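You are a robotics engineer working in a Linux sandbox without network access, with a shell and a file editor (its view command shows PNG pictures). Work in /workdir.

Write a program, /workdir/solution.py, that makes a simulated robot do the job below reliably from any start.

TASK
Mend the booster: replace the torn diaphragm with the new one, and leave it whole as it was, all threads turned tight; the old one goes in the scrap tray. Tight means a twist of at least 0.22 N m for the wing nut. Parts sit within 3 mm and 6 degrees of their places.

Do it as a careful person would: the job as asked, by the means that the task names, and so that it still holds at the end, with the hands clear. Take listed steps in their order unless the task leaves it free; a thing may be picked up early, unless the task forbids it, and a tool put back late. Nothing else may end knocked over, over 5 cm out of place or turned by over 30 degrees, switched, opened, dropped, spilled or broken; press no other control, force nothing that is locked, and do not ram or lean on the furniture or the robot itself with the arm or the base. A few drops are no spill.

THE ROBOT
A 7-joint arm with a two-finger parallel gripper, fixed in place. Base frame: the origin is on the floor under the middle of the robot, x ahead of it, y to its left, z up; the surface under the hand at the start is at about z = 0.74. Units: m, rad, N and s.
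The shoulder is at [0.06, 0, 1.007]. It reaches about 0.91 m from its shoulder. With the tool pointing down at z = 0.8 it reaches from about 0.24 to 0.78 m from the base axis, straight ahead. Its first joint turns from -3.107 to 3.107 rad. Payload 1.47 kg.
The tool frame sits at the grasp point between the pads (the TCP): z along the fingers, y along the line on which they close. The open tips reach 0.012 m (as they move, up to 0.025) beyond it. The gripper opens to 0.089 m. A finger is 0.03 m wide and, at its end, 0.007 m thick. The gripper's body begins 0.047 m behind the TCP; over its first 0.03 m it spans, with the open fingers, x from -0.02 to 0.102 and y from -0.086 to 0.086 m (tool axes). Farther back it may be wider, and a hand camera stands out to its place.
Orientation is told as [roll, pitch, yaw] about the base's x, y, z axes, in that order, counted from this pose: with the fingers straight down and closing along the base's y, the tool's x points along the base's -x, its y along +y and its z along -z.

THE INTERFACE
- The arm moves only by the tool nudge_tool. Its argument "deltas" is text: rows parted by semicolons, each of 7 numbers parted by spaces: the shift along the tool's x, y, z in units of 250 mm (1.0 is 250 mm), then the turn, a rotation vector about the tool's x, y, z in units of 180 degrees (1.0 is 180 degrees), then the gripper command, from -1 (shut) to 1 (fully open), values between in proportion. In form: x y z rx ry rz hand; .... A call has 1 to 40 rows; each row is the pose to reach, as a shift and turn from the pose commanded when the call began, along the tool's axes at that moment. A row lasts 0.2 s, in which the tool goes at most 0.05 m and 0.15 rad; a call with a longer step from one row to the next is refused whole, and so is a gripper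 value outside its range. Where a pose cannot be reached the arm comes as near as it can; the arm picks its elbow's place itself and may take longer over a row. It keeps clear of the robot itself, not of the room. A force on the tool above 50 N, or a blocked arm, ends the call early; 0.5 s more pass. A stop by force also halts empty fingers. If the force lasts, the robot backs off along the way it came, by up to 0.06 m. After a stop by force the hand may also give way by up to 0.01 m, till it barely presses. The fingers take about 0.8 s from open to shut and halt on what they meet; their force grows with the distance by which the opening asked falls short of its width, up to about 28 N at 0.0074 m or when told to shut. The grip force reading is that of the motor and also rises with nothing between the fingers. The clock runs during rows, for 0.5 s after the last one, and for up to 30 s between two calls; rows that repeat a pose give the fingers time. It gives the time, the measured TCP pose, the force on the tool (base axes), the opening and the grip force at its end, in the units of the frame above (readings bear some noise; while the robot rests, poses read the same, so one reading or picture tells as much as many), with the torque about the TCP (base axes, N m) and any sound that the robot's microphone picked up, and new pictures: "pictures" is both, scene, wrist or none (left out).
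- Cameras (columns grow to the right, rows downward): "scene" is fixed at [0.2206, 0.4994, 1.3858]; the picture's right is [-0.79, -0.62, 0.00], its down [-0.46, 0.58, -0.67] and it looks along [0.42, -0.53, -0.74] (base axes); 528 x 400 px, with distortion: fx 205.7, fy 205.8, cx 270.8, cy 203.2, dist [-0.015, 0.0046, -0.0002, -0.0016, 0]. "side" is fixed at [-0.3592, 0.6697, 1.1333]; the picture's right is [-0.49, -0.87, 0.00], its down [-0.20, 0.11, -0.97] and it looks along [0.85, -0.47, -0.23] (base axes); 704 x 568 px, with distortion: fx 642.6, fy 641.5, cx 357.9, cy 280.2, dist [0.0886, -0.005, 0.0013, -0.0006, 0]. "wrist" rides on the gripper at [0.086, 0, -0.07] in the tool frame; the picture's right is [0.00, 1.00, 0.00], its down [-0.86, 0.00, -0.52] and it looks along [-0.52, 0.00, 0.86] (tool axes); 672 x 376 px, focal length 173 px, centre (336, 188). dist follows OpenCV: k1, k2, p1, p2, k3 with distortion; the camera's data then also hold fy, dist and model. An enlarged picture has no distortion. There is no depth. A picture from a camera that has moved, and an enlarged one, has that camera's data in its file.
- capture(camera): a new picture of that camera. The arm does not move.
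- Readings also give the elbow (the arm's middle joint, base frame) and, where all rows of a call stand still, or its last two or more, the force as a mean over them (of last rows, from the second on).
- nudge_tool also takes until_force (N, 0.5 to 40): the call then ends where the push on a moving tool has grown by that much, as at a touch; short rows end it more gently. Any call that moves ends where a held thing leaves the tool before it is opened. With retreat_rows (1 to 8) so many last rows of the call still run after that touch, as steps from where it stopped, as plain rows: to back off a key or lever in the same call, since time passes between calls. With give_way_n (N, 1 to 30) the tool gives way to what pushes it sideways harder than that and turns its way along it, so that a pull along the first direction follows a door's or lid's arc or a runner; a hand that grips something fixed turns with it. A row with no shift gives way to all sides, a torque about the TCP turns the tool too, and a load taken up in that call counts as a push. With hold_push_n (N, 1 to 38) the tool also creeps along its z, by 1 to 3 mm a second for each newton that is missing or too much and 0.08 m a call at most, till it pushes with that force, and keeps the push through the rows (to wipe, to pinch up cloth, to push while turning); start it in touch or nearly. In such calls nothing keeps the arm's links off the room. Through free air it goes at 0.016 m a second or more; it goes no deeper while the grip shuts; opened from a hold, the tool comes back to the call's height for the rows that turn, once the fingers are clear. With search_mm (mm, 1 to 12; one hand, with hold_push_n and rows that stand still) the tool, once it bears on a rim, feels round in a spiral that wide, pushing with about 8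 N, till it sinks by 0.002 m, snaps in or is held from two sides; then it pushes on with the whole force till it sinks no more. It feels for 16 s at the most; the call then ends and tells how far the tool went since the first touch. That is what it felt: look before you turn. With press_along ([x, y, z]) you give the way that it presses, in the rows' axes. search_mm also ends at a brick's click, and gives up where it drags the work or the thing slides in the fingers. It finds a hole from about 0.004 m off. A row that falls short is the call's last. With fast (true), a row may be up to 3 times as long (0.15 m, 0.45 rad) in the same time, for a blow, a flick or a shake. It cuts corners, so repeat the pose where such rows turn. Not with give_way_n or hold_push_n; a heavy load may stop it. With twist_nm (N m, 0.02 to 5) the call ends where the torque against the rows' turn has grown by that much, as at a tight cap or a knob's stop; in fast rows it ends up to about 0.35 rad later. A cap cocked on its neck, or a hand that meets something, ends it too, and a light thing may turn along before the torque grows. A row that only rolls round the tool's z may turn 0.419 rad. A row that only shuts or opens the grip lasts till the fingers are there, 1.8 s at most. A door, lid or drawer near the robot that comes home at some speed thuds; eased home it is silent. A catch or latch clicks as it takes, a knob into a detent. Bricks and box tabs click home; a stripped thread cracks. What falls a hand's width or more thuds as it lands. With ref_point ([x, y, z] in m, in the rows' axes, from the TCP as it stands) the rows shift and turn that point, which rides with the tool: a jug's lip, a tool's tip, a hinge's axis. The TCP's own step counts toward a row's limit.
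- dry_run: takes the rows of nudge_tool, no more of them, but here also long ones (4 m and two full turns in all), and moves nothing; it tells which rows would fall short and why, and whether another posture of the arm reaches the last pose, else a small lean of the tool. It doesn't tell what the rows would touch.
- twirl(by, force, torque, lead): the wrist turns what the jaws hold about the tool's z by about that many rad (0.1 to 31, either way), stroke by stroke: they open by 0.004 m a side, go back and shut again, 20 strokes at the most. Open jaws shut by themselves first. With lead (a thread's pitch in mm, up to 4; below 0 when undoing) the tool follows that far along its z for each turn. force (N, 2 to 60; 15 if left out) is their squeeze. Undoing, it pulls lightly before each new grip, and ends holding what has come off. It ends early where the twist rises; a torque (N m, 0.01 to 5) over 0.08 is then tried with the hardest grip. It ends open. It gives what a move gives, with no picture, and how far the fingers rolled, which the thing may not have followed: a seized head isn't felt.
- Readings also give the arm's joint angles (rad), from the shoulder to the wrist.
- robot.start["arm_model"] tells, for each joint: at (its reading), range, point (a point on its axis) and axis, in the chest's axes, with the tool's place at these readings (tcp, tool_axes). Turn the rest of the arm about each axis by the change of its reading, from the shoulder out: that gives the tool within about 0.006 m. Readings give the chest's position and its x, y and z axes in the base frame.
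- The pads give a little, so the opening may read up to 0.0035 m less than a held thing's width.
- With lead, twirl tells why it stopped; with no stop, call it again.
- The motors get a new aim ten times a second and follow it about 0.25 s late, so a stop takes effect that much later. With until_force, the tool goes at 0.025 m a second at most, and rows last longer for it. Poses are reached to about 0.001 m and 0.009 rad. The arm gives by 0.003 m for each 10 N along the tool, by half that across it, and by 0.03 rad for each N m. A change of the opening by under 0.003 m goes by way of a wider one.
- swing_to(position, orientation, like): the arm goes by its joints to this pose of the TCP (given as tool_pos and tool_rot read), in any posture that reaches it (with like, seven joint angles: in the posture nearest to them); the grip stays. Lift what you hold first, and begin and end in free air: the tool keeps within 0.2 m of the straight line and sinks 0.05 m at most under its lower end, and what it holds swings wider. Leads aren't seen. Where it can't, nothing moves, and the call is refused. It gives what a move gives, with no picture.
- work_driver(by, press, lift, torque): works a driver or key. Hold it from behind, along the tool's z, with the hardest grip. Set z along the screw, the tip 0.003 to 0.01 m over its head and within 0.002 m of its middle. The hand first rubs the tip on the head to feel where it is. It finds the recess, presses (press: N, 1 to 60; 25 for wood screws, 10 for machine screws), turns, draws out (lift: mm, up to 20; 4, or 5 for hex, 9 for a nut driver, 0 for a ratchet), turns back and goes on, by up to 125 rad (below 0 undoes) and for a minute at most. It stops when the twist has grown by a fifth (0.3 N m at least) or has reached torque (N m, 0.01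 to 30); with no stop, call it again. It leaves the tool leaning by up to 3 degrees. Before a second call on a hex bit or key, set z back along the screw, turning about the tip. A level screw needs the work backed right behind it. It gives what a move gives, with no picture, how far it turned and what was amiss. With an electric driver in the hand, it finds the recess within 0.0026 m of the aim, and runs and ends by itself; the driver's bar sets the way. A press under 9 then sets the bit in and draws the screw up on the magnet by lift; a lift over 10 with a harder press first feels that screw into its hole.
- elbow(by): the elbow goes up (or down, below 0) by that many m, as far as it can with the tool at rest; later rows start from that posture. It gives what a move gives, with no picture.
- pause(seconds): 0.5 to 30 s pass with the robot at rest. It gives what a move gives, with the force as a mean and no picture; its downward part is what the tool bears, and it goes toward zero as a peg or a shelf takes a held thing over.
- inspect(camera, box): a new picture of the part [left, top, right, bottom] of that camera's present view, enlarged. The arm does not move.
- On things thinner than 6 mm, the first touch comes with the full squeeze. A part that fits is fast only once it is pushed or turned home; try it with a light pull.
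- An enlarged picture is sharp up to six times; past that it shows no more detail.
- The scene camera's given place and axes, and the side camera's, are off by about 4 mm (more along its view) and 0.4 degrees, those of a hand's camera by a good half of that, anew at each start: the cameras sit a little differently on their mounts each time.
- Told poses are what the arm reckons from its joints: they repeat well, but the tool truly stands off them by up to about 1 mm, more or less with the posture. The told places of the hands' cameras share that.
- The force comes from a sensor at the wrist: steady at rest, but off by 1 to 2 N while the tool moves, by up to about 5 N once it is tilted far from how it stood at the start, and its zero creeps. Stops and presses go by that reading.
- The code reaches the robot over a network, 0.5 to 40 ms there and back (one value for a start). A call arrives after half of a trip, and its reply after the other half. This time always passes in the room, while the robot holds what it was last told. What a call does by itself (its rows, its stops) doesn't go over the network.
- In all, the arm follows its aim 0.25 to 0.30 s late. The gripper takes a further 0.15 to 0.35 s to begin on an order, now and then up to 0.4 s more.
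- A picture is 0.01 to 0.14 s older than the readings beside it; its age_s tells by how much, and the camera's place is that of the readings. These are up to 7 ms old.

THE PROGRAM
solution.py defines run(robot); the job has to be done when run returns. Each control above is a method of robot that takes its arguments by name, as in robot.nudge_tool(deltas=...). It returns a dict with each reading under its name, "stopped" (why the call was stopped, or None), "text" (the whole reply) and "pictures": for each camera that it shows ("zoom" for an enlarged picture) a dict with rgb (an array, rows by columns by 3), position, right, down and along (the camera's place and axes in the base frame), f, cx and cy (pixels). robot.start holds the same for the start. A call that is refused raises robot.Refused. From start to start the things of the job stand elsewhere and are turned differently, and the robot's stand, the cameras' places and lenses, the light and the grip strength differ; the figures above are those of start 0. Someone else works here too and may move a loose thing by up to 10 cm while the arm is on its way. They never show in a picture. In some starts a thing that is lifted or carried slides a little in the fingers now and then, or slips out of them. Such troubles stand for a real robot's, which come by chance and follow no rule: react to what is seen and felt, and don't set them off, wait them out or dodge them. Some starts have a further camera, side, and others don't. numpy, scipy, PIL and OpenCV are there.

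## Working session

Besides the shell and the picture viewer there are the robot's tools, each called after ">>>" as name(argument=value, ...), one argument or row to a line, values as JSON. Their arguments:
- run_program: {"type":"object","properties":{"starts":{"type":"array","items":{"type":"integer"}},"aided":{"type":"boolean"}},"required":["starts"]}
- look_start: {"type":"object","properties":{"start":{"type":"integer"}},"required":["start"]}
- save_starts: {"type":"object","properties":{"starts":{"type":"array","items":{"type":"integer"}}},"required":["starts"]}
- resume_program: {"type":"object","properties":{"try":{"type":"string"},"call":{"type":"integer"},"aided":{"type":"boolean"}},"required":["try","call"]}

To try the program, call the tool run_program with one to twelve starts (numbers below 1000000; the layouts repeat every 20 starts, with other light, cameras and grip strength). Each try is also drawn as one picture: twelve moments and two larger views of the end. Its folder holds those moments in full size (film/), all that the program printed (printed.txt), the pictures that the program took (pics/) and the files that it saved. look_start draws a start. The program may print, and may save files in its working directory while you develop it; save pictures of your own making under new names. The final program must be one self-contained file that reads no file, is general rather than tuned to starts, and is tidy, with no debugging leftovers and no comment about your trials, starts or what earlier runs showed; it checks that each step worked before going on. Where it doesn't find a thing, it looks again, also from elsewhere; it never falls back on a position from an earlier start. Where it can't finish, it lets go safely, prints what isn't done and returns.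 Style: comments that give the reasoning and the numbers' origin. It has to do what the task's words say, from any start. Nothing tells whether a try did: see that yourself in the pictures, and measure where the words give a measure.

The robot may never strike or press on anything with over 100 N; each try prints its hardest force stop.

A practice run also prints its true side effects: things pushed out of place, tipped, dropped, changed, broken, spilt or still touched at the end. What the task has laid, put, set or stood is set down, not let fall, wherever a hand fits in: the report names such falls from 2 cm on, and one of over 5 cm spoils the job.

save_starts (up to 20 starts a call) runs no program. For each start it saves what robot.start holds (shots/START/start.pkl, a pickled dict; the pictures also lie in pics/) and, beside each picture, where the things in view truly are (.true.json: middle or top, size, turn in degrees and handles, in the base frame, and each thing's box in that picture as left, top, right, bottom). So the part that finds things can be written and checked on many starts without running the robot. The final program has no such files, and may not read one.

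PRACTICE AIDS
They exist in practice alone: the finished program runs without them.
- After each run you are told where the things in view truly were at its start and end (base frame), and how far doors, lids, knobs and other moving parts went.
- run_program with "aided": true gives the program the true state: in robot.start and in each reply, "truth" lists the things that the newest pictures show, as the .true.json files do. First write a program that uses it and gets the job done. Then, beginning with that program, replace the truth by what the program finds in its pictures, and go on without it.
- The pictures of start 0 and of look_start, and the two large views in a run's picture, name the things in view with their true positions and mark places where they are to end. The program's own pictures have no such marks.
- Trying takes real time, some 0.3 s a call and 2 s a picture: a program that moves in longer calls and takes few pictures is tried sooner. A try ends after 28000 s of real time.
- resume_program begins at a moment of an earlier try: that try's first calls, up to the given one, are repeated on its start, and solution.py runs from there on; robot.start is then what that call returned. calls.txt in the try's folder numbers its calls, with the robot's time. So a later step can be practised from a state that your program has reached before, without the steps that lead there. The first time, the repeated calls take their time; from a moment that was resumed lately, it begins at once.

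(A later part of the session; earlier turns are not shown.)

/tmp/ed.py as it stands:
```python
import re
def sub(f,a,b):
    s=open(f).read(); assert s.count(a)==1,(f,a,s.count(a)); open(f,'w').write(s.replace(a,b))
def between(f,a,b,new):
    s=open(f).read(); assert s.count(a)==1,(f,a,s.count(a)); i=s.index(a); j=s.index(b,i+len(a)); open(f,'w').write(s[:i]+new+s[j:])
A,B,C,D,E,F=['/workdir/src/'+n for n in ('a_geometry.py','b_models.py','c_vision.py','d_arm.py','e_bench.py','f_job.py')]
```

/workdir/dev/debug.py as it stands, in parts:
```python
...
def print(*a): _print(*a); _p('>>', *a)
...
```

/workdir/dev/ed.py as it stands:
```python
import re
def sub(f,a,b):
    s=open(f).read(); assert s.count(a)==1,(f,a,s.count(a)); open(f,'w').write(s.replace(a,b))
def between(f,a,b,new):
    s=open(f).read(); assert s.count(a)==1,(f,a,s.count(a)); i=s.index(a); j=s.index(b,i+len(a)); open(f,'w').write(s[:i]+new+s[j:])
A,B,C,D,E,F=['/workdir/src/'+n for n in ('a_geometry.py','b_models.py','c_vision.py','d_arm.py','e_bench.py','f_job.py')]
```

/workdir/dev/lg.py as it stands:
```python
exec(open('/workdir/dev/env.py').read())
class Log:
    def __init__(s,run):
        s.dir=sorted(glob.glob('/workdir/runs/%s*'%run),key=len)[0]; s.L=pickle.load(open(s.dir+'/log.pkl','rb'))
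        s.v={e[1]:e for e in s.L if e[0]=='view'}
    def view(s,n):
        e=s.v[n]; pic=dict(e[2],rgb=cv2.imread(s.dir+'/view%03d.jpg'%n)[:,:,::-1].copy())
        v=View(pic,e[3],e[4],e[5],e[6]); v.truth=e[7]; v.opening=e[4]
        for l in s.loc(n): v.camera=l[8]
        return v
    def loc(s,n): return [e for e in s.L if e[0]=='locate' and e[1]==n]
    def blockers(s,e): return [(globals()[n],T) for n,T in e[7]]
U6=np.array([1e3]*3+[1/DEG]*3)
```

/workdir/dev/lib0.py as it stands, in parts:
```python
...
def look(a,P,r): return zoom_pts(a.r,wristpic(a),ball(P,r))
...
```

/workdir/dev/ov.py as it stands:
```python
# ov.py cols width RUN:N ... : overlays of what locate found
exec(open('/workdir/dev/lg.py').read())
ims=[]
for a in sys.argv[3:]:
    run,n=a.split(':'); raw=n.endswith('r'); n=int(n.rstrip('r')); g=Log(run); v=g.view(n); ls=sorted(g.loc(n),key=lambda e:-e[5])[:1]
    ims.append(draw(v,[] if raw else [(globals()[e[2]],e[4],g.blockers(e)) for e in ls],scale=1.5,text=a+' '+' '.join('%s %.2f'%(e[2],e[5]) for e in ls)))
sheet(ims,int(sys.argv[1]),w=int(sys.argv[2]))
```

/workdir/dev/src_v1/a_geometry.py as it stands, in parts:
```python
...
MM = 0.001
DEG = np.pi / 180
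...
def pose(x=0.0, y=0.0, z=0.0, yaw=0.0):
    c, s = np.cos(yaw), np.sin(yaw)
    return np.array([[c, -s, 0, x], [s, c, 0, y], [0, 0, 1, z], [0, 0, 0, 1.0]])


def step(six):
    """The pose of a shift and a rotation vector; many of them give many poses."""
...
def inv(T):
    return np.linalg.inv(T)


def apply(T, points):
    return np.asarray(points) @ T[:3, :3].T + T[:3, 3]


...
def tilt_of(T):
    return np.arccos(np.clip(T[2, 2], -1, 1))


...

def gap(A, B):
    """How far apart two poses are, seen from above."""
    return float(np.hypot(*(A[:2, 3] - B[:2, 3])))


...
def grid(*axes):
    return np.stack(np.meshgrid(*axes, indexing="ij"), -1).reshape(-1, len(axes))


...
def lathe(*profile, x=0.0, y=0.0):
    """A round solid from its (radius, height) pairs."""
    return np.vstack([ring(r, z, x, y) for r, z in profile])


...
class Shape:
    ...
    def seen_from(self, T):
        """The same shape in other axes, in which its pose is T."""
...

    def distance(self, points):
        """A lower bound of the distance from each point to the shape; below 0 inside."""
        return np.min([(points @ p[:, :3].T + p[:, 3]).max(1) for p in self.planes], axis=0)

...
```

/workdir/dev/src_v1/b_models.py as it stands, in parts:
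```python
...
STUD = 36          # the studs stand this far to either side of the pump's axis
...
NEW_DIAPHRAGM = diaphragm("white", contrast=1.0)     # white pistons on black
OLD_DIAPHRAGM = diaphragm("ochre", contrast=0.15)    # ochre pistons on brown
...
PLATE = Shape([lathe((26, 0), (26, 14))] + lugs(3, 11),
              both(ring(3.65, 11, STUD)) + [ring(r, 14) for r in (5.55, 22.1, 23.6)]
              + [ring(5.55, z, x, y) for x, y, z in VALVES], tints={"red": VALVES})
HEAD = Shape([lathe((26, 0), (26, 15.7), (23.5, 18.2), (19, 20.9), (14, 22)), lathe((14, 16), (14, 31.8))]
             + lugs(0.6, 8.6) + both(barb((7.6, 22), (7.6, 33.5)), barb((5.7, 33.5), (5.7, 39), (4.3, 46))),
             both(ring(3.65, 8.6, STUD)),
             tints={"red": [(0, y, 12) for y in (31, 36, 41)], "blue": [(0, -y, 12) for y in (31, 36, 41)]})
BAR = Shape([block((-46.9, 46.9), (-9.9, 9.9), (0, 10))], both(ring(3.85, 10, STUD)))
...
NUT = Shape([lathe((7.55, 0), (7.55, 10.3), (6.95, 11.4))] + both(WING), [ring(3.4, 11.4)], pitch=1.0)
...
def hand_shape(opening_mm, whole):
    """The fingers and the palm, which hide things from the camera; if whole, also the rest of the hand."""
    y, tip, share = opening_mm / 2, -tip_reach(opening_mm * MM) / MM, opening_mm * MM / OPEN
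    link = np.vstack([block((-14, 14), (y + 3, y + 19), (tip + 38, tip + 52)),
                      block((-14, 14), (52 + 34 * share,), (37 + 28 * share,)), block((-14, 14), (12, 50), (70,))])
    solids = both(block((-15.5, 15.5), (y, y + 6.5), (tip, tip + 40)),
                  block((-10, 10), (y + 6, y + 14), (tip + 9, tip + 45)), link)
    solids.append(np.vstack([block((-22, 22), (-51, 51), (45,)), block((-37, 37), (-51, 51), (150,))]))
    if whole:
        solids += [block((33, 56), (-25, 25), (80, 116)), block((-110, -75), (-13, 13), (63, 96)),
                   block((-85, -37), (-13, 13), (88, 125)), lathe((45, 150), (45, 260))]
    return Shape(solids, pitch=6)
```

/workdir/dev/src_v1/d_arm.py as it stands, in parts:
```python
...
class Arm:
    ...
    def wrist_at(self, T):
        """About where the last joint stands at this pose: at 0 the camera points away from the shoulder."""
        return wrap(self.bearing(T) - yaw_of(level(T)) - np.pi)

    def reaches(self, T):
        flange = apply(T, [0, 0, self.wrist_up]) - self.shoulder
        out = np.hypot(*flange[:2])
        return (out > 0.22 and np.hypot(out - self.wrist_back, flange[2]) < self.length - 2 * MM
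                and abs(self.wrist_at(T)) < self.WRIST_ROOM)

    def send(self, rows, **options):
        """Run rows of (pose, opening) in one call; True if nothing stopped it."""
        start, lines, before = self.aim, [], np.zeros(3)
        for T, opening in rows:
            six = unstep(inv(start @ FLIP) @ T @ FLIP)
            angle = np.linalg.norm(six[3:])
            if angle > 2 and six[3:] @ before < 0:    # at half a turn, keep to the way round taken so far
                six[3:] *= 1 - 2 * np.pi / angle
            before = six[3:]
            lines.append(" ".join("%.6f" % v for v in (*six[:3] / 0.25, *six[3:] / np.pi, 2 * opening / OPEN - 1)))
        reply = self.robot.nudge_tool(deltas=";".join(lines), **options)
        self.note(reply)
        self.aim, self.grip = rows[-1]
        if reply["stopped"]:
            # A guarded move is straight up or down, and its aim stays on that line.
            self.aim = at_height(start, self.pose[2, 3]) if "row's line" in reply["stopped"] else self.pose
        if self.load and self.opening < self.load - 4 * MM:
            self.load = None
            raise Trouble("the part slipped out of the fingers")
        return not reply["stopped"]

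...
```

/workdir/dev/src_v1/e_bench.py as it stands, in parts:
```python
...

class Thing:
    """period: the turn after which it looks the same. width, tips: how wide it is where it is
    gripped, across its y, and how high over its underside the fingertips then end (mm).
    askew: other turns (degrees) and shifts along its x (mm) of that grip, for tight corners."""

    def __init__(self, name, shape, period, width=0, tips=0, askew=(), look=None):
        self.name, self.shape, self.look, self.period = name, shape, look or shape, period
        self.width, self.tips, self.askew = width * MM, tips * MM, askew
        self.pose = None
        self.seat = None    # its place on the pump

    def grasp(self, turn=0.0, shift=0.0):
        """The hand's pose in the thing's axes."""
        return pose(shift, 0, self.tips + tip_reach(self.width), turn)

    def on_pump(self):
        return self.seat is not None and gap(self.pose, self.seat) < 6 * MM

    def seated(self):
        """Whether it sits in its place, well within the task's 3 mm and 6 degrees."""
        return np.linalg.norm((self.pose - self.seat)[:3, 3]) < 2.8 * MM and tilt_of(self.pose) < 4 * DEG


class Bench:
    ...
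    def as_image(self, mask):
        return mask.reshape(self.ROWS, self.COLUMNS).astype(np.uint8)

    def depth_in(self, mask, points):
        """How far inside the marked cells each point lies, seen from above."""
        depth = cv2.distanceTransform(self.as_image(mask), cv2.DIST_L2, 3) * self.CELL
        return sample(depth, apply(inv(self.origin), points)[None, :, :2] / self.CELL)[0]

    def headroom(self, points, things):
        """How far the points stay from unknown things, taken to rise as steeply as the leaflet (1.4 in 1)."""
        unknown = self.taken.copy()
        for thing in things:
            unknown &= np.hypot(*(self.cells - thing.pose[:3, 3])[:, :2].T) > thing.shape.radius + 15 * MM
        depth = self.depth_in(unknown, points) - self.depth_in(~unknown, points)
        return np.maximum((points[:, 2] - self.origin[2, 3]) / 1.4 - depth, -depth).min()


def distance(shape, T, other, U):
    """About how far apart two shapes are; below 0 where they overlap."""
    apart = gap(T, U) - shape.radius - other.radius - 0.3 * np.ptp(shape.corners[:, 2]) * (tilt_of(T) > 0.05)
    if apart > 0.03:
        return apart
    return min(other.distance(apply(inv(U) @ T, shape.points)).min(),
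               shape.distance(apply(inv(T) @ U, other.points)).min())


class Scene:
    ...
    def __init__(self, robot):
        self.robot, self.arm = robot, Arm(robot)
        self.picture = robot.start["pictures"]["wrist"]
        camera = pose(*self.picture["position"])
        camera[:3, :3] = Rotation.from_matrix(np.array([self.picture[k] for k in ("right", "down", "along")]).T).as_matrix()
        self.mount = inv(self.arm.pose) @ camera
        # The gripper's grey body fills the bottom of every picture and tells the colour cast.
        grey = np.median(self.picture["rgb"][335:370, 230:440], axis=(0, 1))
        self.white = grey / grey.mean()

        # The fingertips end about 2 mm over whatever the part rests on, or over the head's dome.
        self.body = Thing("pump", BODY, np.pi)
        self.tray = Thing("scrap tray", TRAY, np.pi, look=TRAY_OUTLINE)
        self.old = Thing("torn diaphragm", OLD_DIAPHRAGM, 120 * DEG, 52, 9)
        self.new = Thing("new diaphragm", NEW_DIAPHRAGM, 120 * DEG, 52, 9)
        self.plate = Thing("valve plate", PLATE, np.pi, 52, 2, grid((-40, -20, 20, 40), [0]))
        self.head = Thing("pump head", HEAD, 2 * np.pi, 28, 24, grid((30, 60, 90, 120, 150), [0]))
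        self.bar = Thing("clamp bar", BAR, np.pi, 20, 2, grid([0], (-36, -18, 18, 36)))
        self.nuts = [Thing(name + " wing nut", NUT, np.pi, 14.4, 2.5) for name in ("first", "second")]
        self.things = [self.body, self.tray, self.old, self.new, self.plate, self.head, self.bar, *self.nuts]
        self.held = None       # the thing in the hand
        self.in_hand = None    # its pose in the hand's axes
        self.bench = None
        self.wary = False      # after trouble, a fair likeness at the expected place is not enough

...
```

```bash
cd /workdir; export OMP_NUM_THREADS=1; python3 dev/ov.py 2 900 015_start5:46r 015_start5:47r 015_start5:53r 015_start21:46r 015_start21:47r 015_start21:48r; grep -n "locate\|>>" runs/015_start21/log.txt | sed -n 38,60p | cut -c1-150
```

```text
164: 434.8 c208     locate v37 TRAY_OUTLINE (240.0 11.1 0.0 y-0.0 t0.0) q0.80 moved [-0.25  0.06  0.    0.    0.   -0.01]
169: 438.3 c210         locate v38 NEW_DIAPHRAGM (120.9 -66.5 0.0 y46.5 t0.0) q0.83 moved [-0.03  0.57  0.    0.    0.    0.09]
172: 445.2 c215       locate v39 NEW_DIAPHRAGM (120.4 -66.4 0.0 y46.5 t0.0) q0.76 moved [-0.21  0.47  0.    0.    0.    0.  ]
178: 451.8 c219 >> Could not put on the new diaphragm: the part slipped out of the fingers
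183: 457.6 c223         locate v40 NEW_DIAPHRAGM (120.3 -67.0 0.0 y45.6 t0.0) q0.03 moved [ 0.    0.03  0.    0.    0.   -0.78]
184: 457.6 c223         locate v40 NEW_DIAPHRAGM (119.9 -44.1 -2.1 y9.1 t4.3) q0.07 moved [ 16.25  16.13  -2.11  -1.9    3.98 -37.32]
185: 457.6 c224         locate v41 NEW_DIAPHRAGM (-181.0 19.3 0.0 y14.7 t0.0) q0.53 moved [ 2.18 -0.76  0.    0.    0.   -0.26]
186: 470.8 c227         locate v42 NEW_DIAPHRAGM (-173.0 22.5 0.0 y-9.9 t0.0) q0.07 moved [  8.54   1.01   0.     0.     0.   -24.61]
187: 470.8 c227         locate v42 NEW_DIAPHRAGM (-194.2 14.1 -11.6 y1.7 t17.1) q0.17 moved [-14.12  -1.71 -11.61   6.41 -15.93 -12.98]
188: 481.6 c230         locate v43 NEW_DIAPHRAGM (-105.2 268.1 0.0 y118.7 t0.0) q0.11 moved [-3.1   7.86  0.    0.    0.   14.61]
189: 481.6 c230         locate v43 NEW_DIAPHRAGM (-94.8 289.4 -0.5 y108.9 t42.4) q0.09 moved [ 15.03  -7.47  -0.52 -30.18 -29.85   4.55]
191: 507.7 c240         locate v46 NEW_DIAPHRAGM (-65.0 265.0 0.0 y89.5 t0.0) q0.18 moved [ 3.04 -8.24  0.    0.    0.    0.07]
192: 507.7 c240         locate v46 NEW_DIAPHRAGM (-56.0 274.6 -0.5 y103.1 t19.8) q0.21 moved [ 12.7  -17.11  -0.51  -7.8  -18.26  13.58]
194: 528.5 c247         locate v48 NEW_DIAPHRAGM (-202.2 16.1 0.0 y30.7 t0.0) q0.17 moved [-10.6    6.23   0.     0.     0.    -5.96]
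195: 528.5 c247         locate v48 NEW_DIAPHRAGM (-195.8 22.6 -9.8 y9.3 t38.3) q0.22 moved [ -1.57   7.6   -9.76  29.51 -24.92 -26.28]
197: 539.1 c250         locate v49 NEW_DIAPHRAGM (-64.9 258.2 0.0 y12.7 t0.0) q0.24 moved [ -6.32   0.24   0.     0.     0.   -17.65]
198: 539.1 c250         locate v49 NEW_DIAPHRAGM (-63.4 269.5 -4.2 y-6.5 t4.9) q0.26 moved [  0.7    9.27  -4.19  -2.06   4.5  -36.88]
200: 555.4 c256         locate v51 NEW_DIAPHRAGM (33.7 282.3 0.0 y131.2 t0.0) q0.15 moved [ 3.65  8.92  0.    0.    0.   27.66]
201: 555.4 c256         locate v51 NEW_DIAPHRAGM (53.9 272.7 8.8 y90.5 t22.7) q0.19 moved [-10.45  -8.45   8.84 -10.93 -19.97 -12.89]
203: 567.2 c259         locate v52 NEW_DIAPHRAGM (-218.9 20.1 0.0 y-2.8 t0.0) q0.51 moved [-0.53  0.55  0.    0.    0.   -2.84]
204: 574.1 c262         locate v53 NEW_DIAPHRAGM (125.5 8.5 0.0 y123.3 t0.0) q0.13 moved [-2.91  0.24  0.    0.    0.   15.03]
205: 574.1 c262         locate v53 NEW_DIAPHRAGM (123.1 7.7 -7.7 y113.3 t2.2) q0.20 moved [-2.92  2.8  -7.73  2.16  0.26  5.06]
206: 590.5 c267         locate v55 NEW_DIAPHRAGM (-205.2 21.0 0.0 y44.7 t0.0) q0.23 moved [-2.49  7.09  0.    0.    0.   13.43]
```

View /workdir/v/a.png

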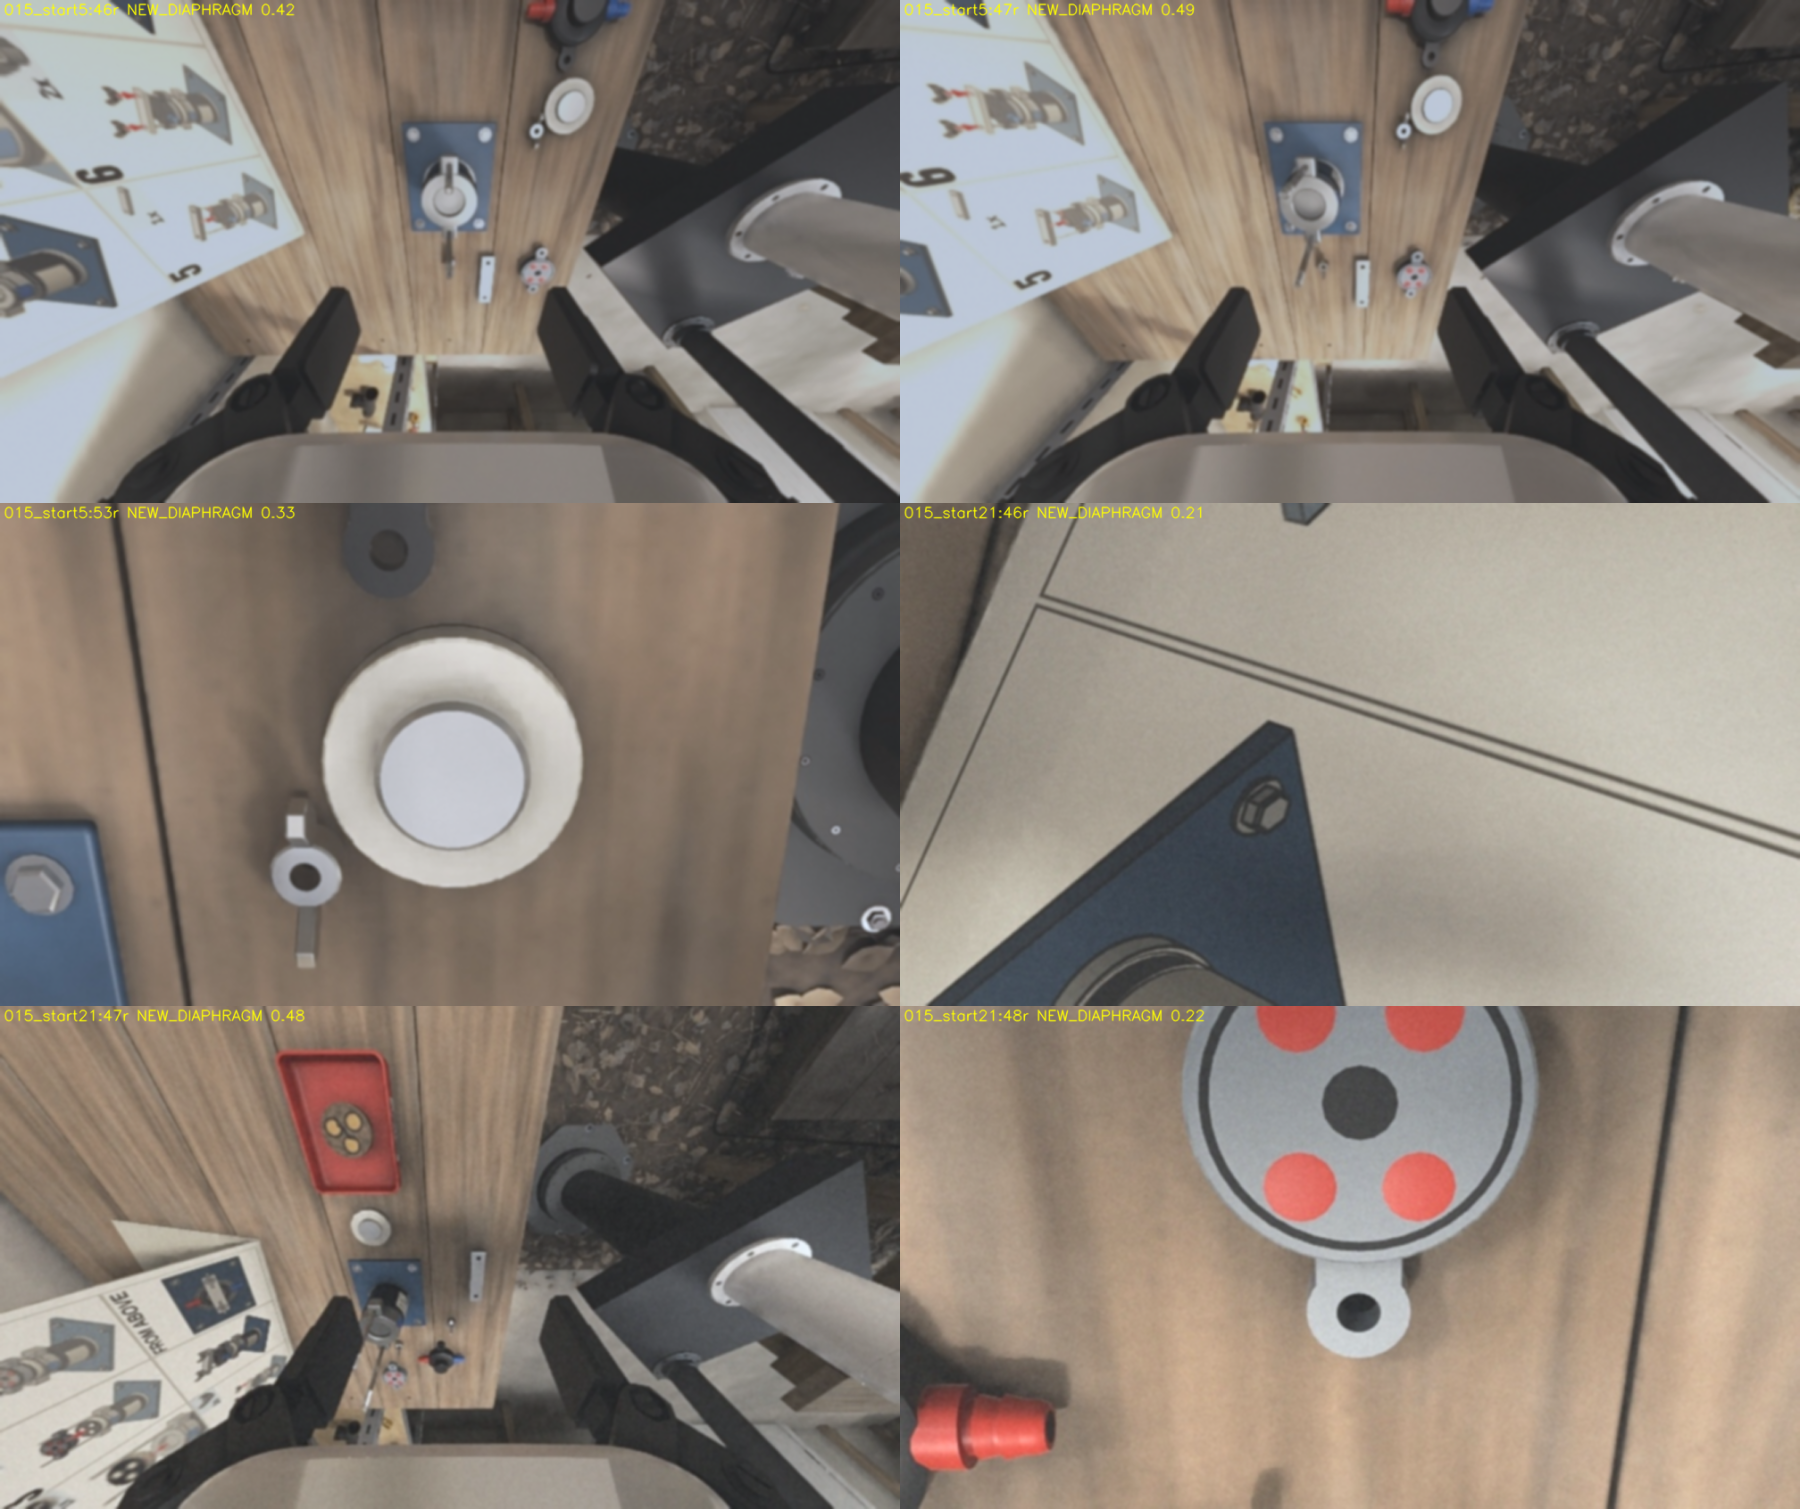

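```bash
cd /workdir; ls runs/015_start21/film | head -20; python3 - <<'E'
import cv2,glob,numpy as np
fs=[sorted(glob.glob('runs/015_start%d/film/*'%s))[-1] for s in (21,5,16,19)]
ims=[cv2.imread(f) for f in fs]; print(fs,[i.shape for i in ims])
ims=[cv2.resize(i,(900,int(900*i.shape[0]/i.shape[1]))) for i in ims]
cv2.imwrite('v/a.png',np.vstack([np.hstack(ims[:2]),np.hstack(ims[2:])]))
E
```

```text
00_0s.png
01_48s.png
02_86s.png
03_113s.png
04_164s.png
05_244s.png
06_338s.png
07_471s.png
08_654s.png
09_778s.png
10_925s.png
11_1059s.png
['runs/015_start21/film/11_1059s.png', 'runs/015_start5/film/11_585s.png', 'runs/015_start16/film/11_957s.png', 'runs/015_start19/film/11_985s.png'] [(400, 640, 3), (400, 640, 3), (400, 640, 3), (400, 640, 3)]
```

View /workdir/v/a.png

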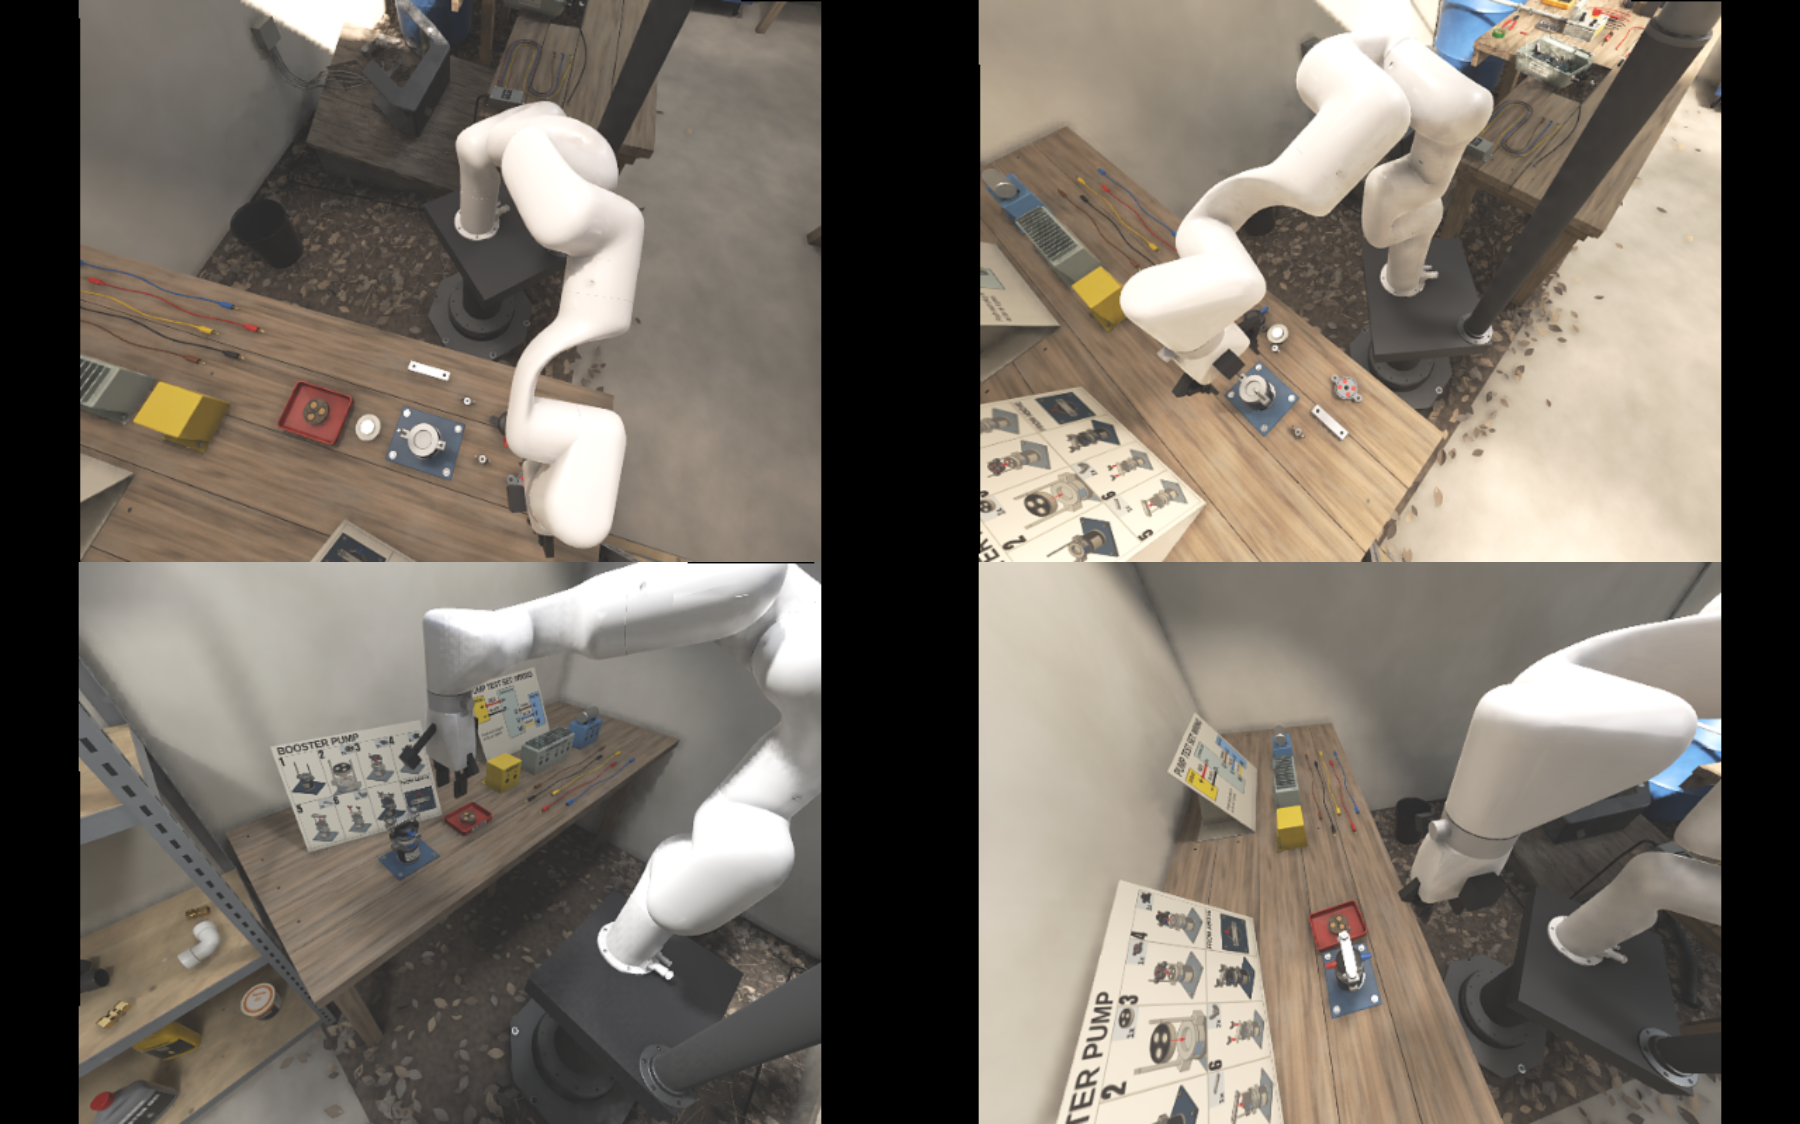

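```bash
cd /workdir; export OMP_NUM_THREADS=1; cat > dev/drop.py <<'E'
exec(open('/workdir/dev/env.py').read())
import mujoco, collections
rng=np.random.default_rng(0)
for name in 'NEW_DIAPHRAGM PLATE HEAD BAR NUT'.split():
    sh=globals()[name]
    meshes=''.join('<mesh name="m%d" vertex="%s"/>'%(i,' '.join('%.5f'%v for v in (s*MM).ravel())) for i,s in enumerate(sh.solids))
    geoms=''.join('<geom type="mesh" mesh="m%d" density="1500" condim="4" friction="0.7 0.002 0.0001"/>'%i for i in range(len(sh.solids)))
    m=mujoco.MjModel.from_xml_string('<mujoco><option timestep="0.002" cone="elliptic"/><default><geom solref="0.006 0.8"/></default><asset>%s</asset><worldbody><geom type="plane" size="1 1 .1" friction="0.7 0.002 0.0001"/><body><freejoint/>%s</body></worldbody></mujoco>'%(meshes,geoms))
    d=mujoco.MjData(m); cnt=collections.Counter()
    for k in range(300):
        mujoco.mj_resetData(m,d); q=Rotation.random(random_state=rng).as_quat(); d.qpos[:]=[0,0,0.1,q[3],*q[:3]]; d.qvel[3:]=rng.normal(size=3)*5
        mujoco.mj_step(m,d,1500)
        R=d.xmat[1].reshape(3,3); up=R[2].copy()
        tilt=np.degrees(np.arccos(np.clip(up[2],-1,1))); az=np.degrees(np.arctan2(up[1],up[0]))%180
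        if name=='NEW_DIAPHRAGM' or tilt<3 or tilt>177: az=0
        cnt[(int(round(tilt/4)*4),int(round(az/6)*6)%180)]+=1
    print(name,'com',m.body_ipos[1]*1e3,cnt.most_common(12))
E
python3 dev/drop.py
```

```text
NEW_DIAPHRAGM com [-0.    -0.    10.591] [((180, 0), 147), ((0, 0), 110), ((8, 0), 12), ((4, 0), 11), ((88, 0), 5), ((16, 0), 5), ((92, 0), 4), ((12, 0), 3), ((24, 0), 3)]
PLATE com [-0.  0.  7.] [((0, 0), 125), ((180, 0), 111), ((88, 114), 11), ((88, 78), 6), ((92, 108), 5), ((92, 66), 5), ((88, 102), 5), ((92, 114), 4), ((88, 60), 4), ((88, 66), 4), ((88, 108), 4), ((88, 72), 3)]
HEAD com [ 0.      0.     11.6036] [((0, 0), 115), ((132, 138), 84), ((132, 42), 74), ((180, 0), 19), ((144, 168), 1), ((164, 144), 1), ((144, 6), 1), ((176, 168), 1), ((164, 66), 1), ((164, 90), 1), ((164, 42), 1), ((164, 0), 1)]
BAR com [0. 0. 5.] [((180, 0), 142), ((0, 0), 111), ((92, 90), 34), ((88, 90), 13)]
NUT com [ 0.     -0.      7.6593] [((92, 72), 97), ((92, 108), 79), ((92, 96), 35), ((116, 90), 32), ((92, 84), 30), ((0, 0), 22), ((180, 0), 5)]
```

```bash
cd /workdir; cat > /tmp/e1.py <<'E'
exec(open('/workdir/dev/ed.py').read())
sub(A,'''def gap(A, B):''','''def leaning(angle):
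    """A turn about y; above 0 it lifts the hand's camera."""
    return step([0, 0, 0, 0, angle, 0])


def gap(A, B):''')
sub(A,'''    def distance(self, points):''','''    def lowest(self, T):
        return (self.corners @ T[2, :3]).min() + T[2, 3]

    def footing(self, T):
        """The upright pose right under the middle of the shape at T."""
        corners = apply(T, self.corners)
        return pose(*(corners.min(0) + corners.max(0))[:2] / 2, self.lowest(T))

    def distance(self, points):''')
sub(B,"lathe((45, 150), (45, 260))]","lathe((45, 150), (45, 295))]")
between(D,'''        flange = apply(T, [0, 0, self.wrist_up]) - self.shoulder''','''    def send(''','''        flange = apply(T, [0, 0, self.wrist_up]) - self.shoulder
        out = np.linalg.norm(np.cross(flange, T[:3, 2]))
        return (out > 0.22 and np.hypot(out - self.wrist_back, flange @ T[:3, 2]) < self.length - 2 * MM
                and abs(self.wrist_at(T)) < self.WRIST_ROOM)

''')
between(E,'class Thing:','''    def grasp(self''','''class Lie:
    """A way to rest on the bench, given by where "up" then is in the thing's axes (degrees)."""

    def __init__(self, thing, tilt=0, azimuth=0):
        turn = leaning(-tilt * DEG) @ pose(yaw=-azimuth * DEG)
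        self.pose = inv(thing.look.footing(turn)) @ turn if tilt else turn
        self.period = 2 * np.pi if tilt % 180 else thing.period
        self.look = thing.look.seen_from(self.pose)
        if tilt:
            self.look.tints = {}


class Thing:
    """period: the turn after which it looks the same. width, tips: how wide it is where it is
    gripped, across its y, and how high over its underside the fingertips then end (mm).
    askew: other turns (degrees) and shifts along its x (mm) of that grip, for tight corners.
    falls: its other stable lies. handles: where it can be gripped then, as a point (mm) and an axis."""

    def __init__(self, name, shape, period, width=0, tips=0, askew=(), falls=(), handles=(), look=None):
        self.name, self.shape, self.look, self.period = name, shape, look or shape, period
        self.width, self.tips, self.askew, self.handles = width * MM, tips * MM, askew, handles
        self.lies = [Lie(self)] + [Lie(self, *fall) for fall in falls]
        self.pose = None
        self.seat = None    # its place on the pump

''')
sub(E,'''    def on_pump(self):
        return self.seat is not None and gap(self.pose, self.seat) < 6 * MM
''','''    def fallen(self):
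        return tilt_of(self.pose) > 35 * DEG

    def on_pump(self):
        return self.seat is not None and gap(self.pose, self.seat) < 6 * MM and not self.fallen()
''')
sub(E,'''    def headroom(self''','''    def covers(self, points):
        """Which points lie over the bare bench, or over a hole in it as small as the pump's foot."""
        top = cv2.morphologyEx(self.as_image(self.bare), cv2.MORPH_CLOSE, np.ones((27, 27)), borderValue=0)
        return self.depth_in(top, points) > 0 if top.any() else np.ones(len(points), bool)

    def headroom(self''')
sub(E,'''    apart = gap(T, U) - shape.radius - other.radius - 0.3 * np.ptp(shape.corners[:, 2]) * (tilt_of(T) > 0.05)
''','''    apart = gap(T, U) - sum(np.hypot(*(V[:2, :3] @ s.corners.T)).max() for s, V in ((shape, T), (other, U)))
''')
between(E,'''        self.old = Thing("torn''','''        self.things = [''','''        x, y, z = np.eye(3)
        disc = dict(falls=[(180, 0), (90, 0)], handles=[((0, 0, 12), z)])
        self.old = Thing("torn diaphragm", OLD_DIAPHRAGM, 120 * DEG, 52, 9, **disc)
        self.new = Thing("new diaphragm", NEW_DIAPHRAGM, 120 * DEG, 52, 9, **disc)
        self.plate = Thing("valve plate", PLATE, np.pi, 52, 2, grid((-40, -20, 20, 40), [0]),
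                           [(180, 0), (90, 70), (90, 110)], [((0, 0, 7), z), ((STUD, 0, 7), z), ((-STUD, 0, 7), z)])
        self.head = Thing("pump head", HEAD, 2 * np.pi, 28, 24, grid((30, 60, 90, 120, 150), [0]),
                          [(180, 0), (132, 42), (132, 138)],
                          [((0, 0, 8), z), ((0, 0, 27), z)] + [((0, 30 * side, 9.7), y) for side in (-1, 1)]
                          + [((STUD * side, 0, 4.6), z) for side in (-1, 1)])
        self.bar = Thing("clamp bar", BAR, np.pi, 20, 2, grid([0], (-36, -18, 18, 36)), [(90, 90)], [((0, 0, 5), y)])
        self.nuts = [Thing(name + " wing nut", NUT, np.pi, 14.4, 2.5, (), [(180, 0), (92, 72), (92, 108), (116, 90)],
                           [((0, 0, 16), z), ((0, 0, 5), z)]) for name in ("first", "second")]
''')
E
python3 /tmp/e1.py; grep -n "bar" src/e_bench.py | head
```

```text
50:    """A map of the bench round the pump: where bare wood was seen, and where something else."""
61:        self.bare, self.taken = np.zeros((2, len(self.cells)), bool)
77:        self.bare = (self.looks > 0) & (cv2.morphologyEx(odd, cv2.MORPH_OPEN, np.ones((3, 3))).ravel() == 0)
90:        """Which points lie over the bare bench, or over a hole in it as small as the pump's foot."""
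91:        top = cv2.morphologyEx(self.as_image(self.bare), cv2.MORPH_CLOSE, np.ones((27, 27)), borderValue=0)
138:        self.bar = Thing("clamp bar", BAR, np.pi, 20, 2, grid([0], (-36, -18, 18, 36)), [(90, 90)], [((0, 0, 5), y)])
141:        self.things = [self.body, self.tray, self.old, self.new, self.plate, self.head, self.bar, *self.nuts]
280:        spin = 3 * DEG if thing in (self.plate, self.head, self.bar) else thing.period / 2
355:        # The shut fingers, turned to pass between the nuts, feel the bar's height.
357:        bar_top = self.level_of(SEATS["nut"]) + tip_reach(0)
```

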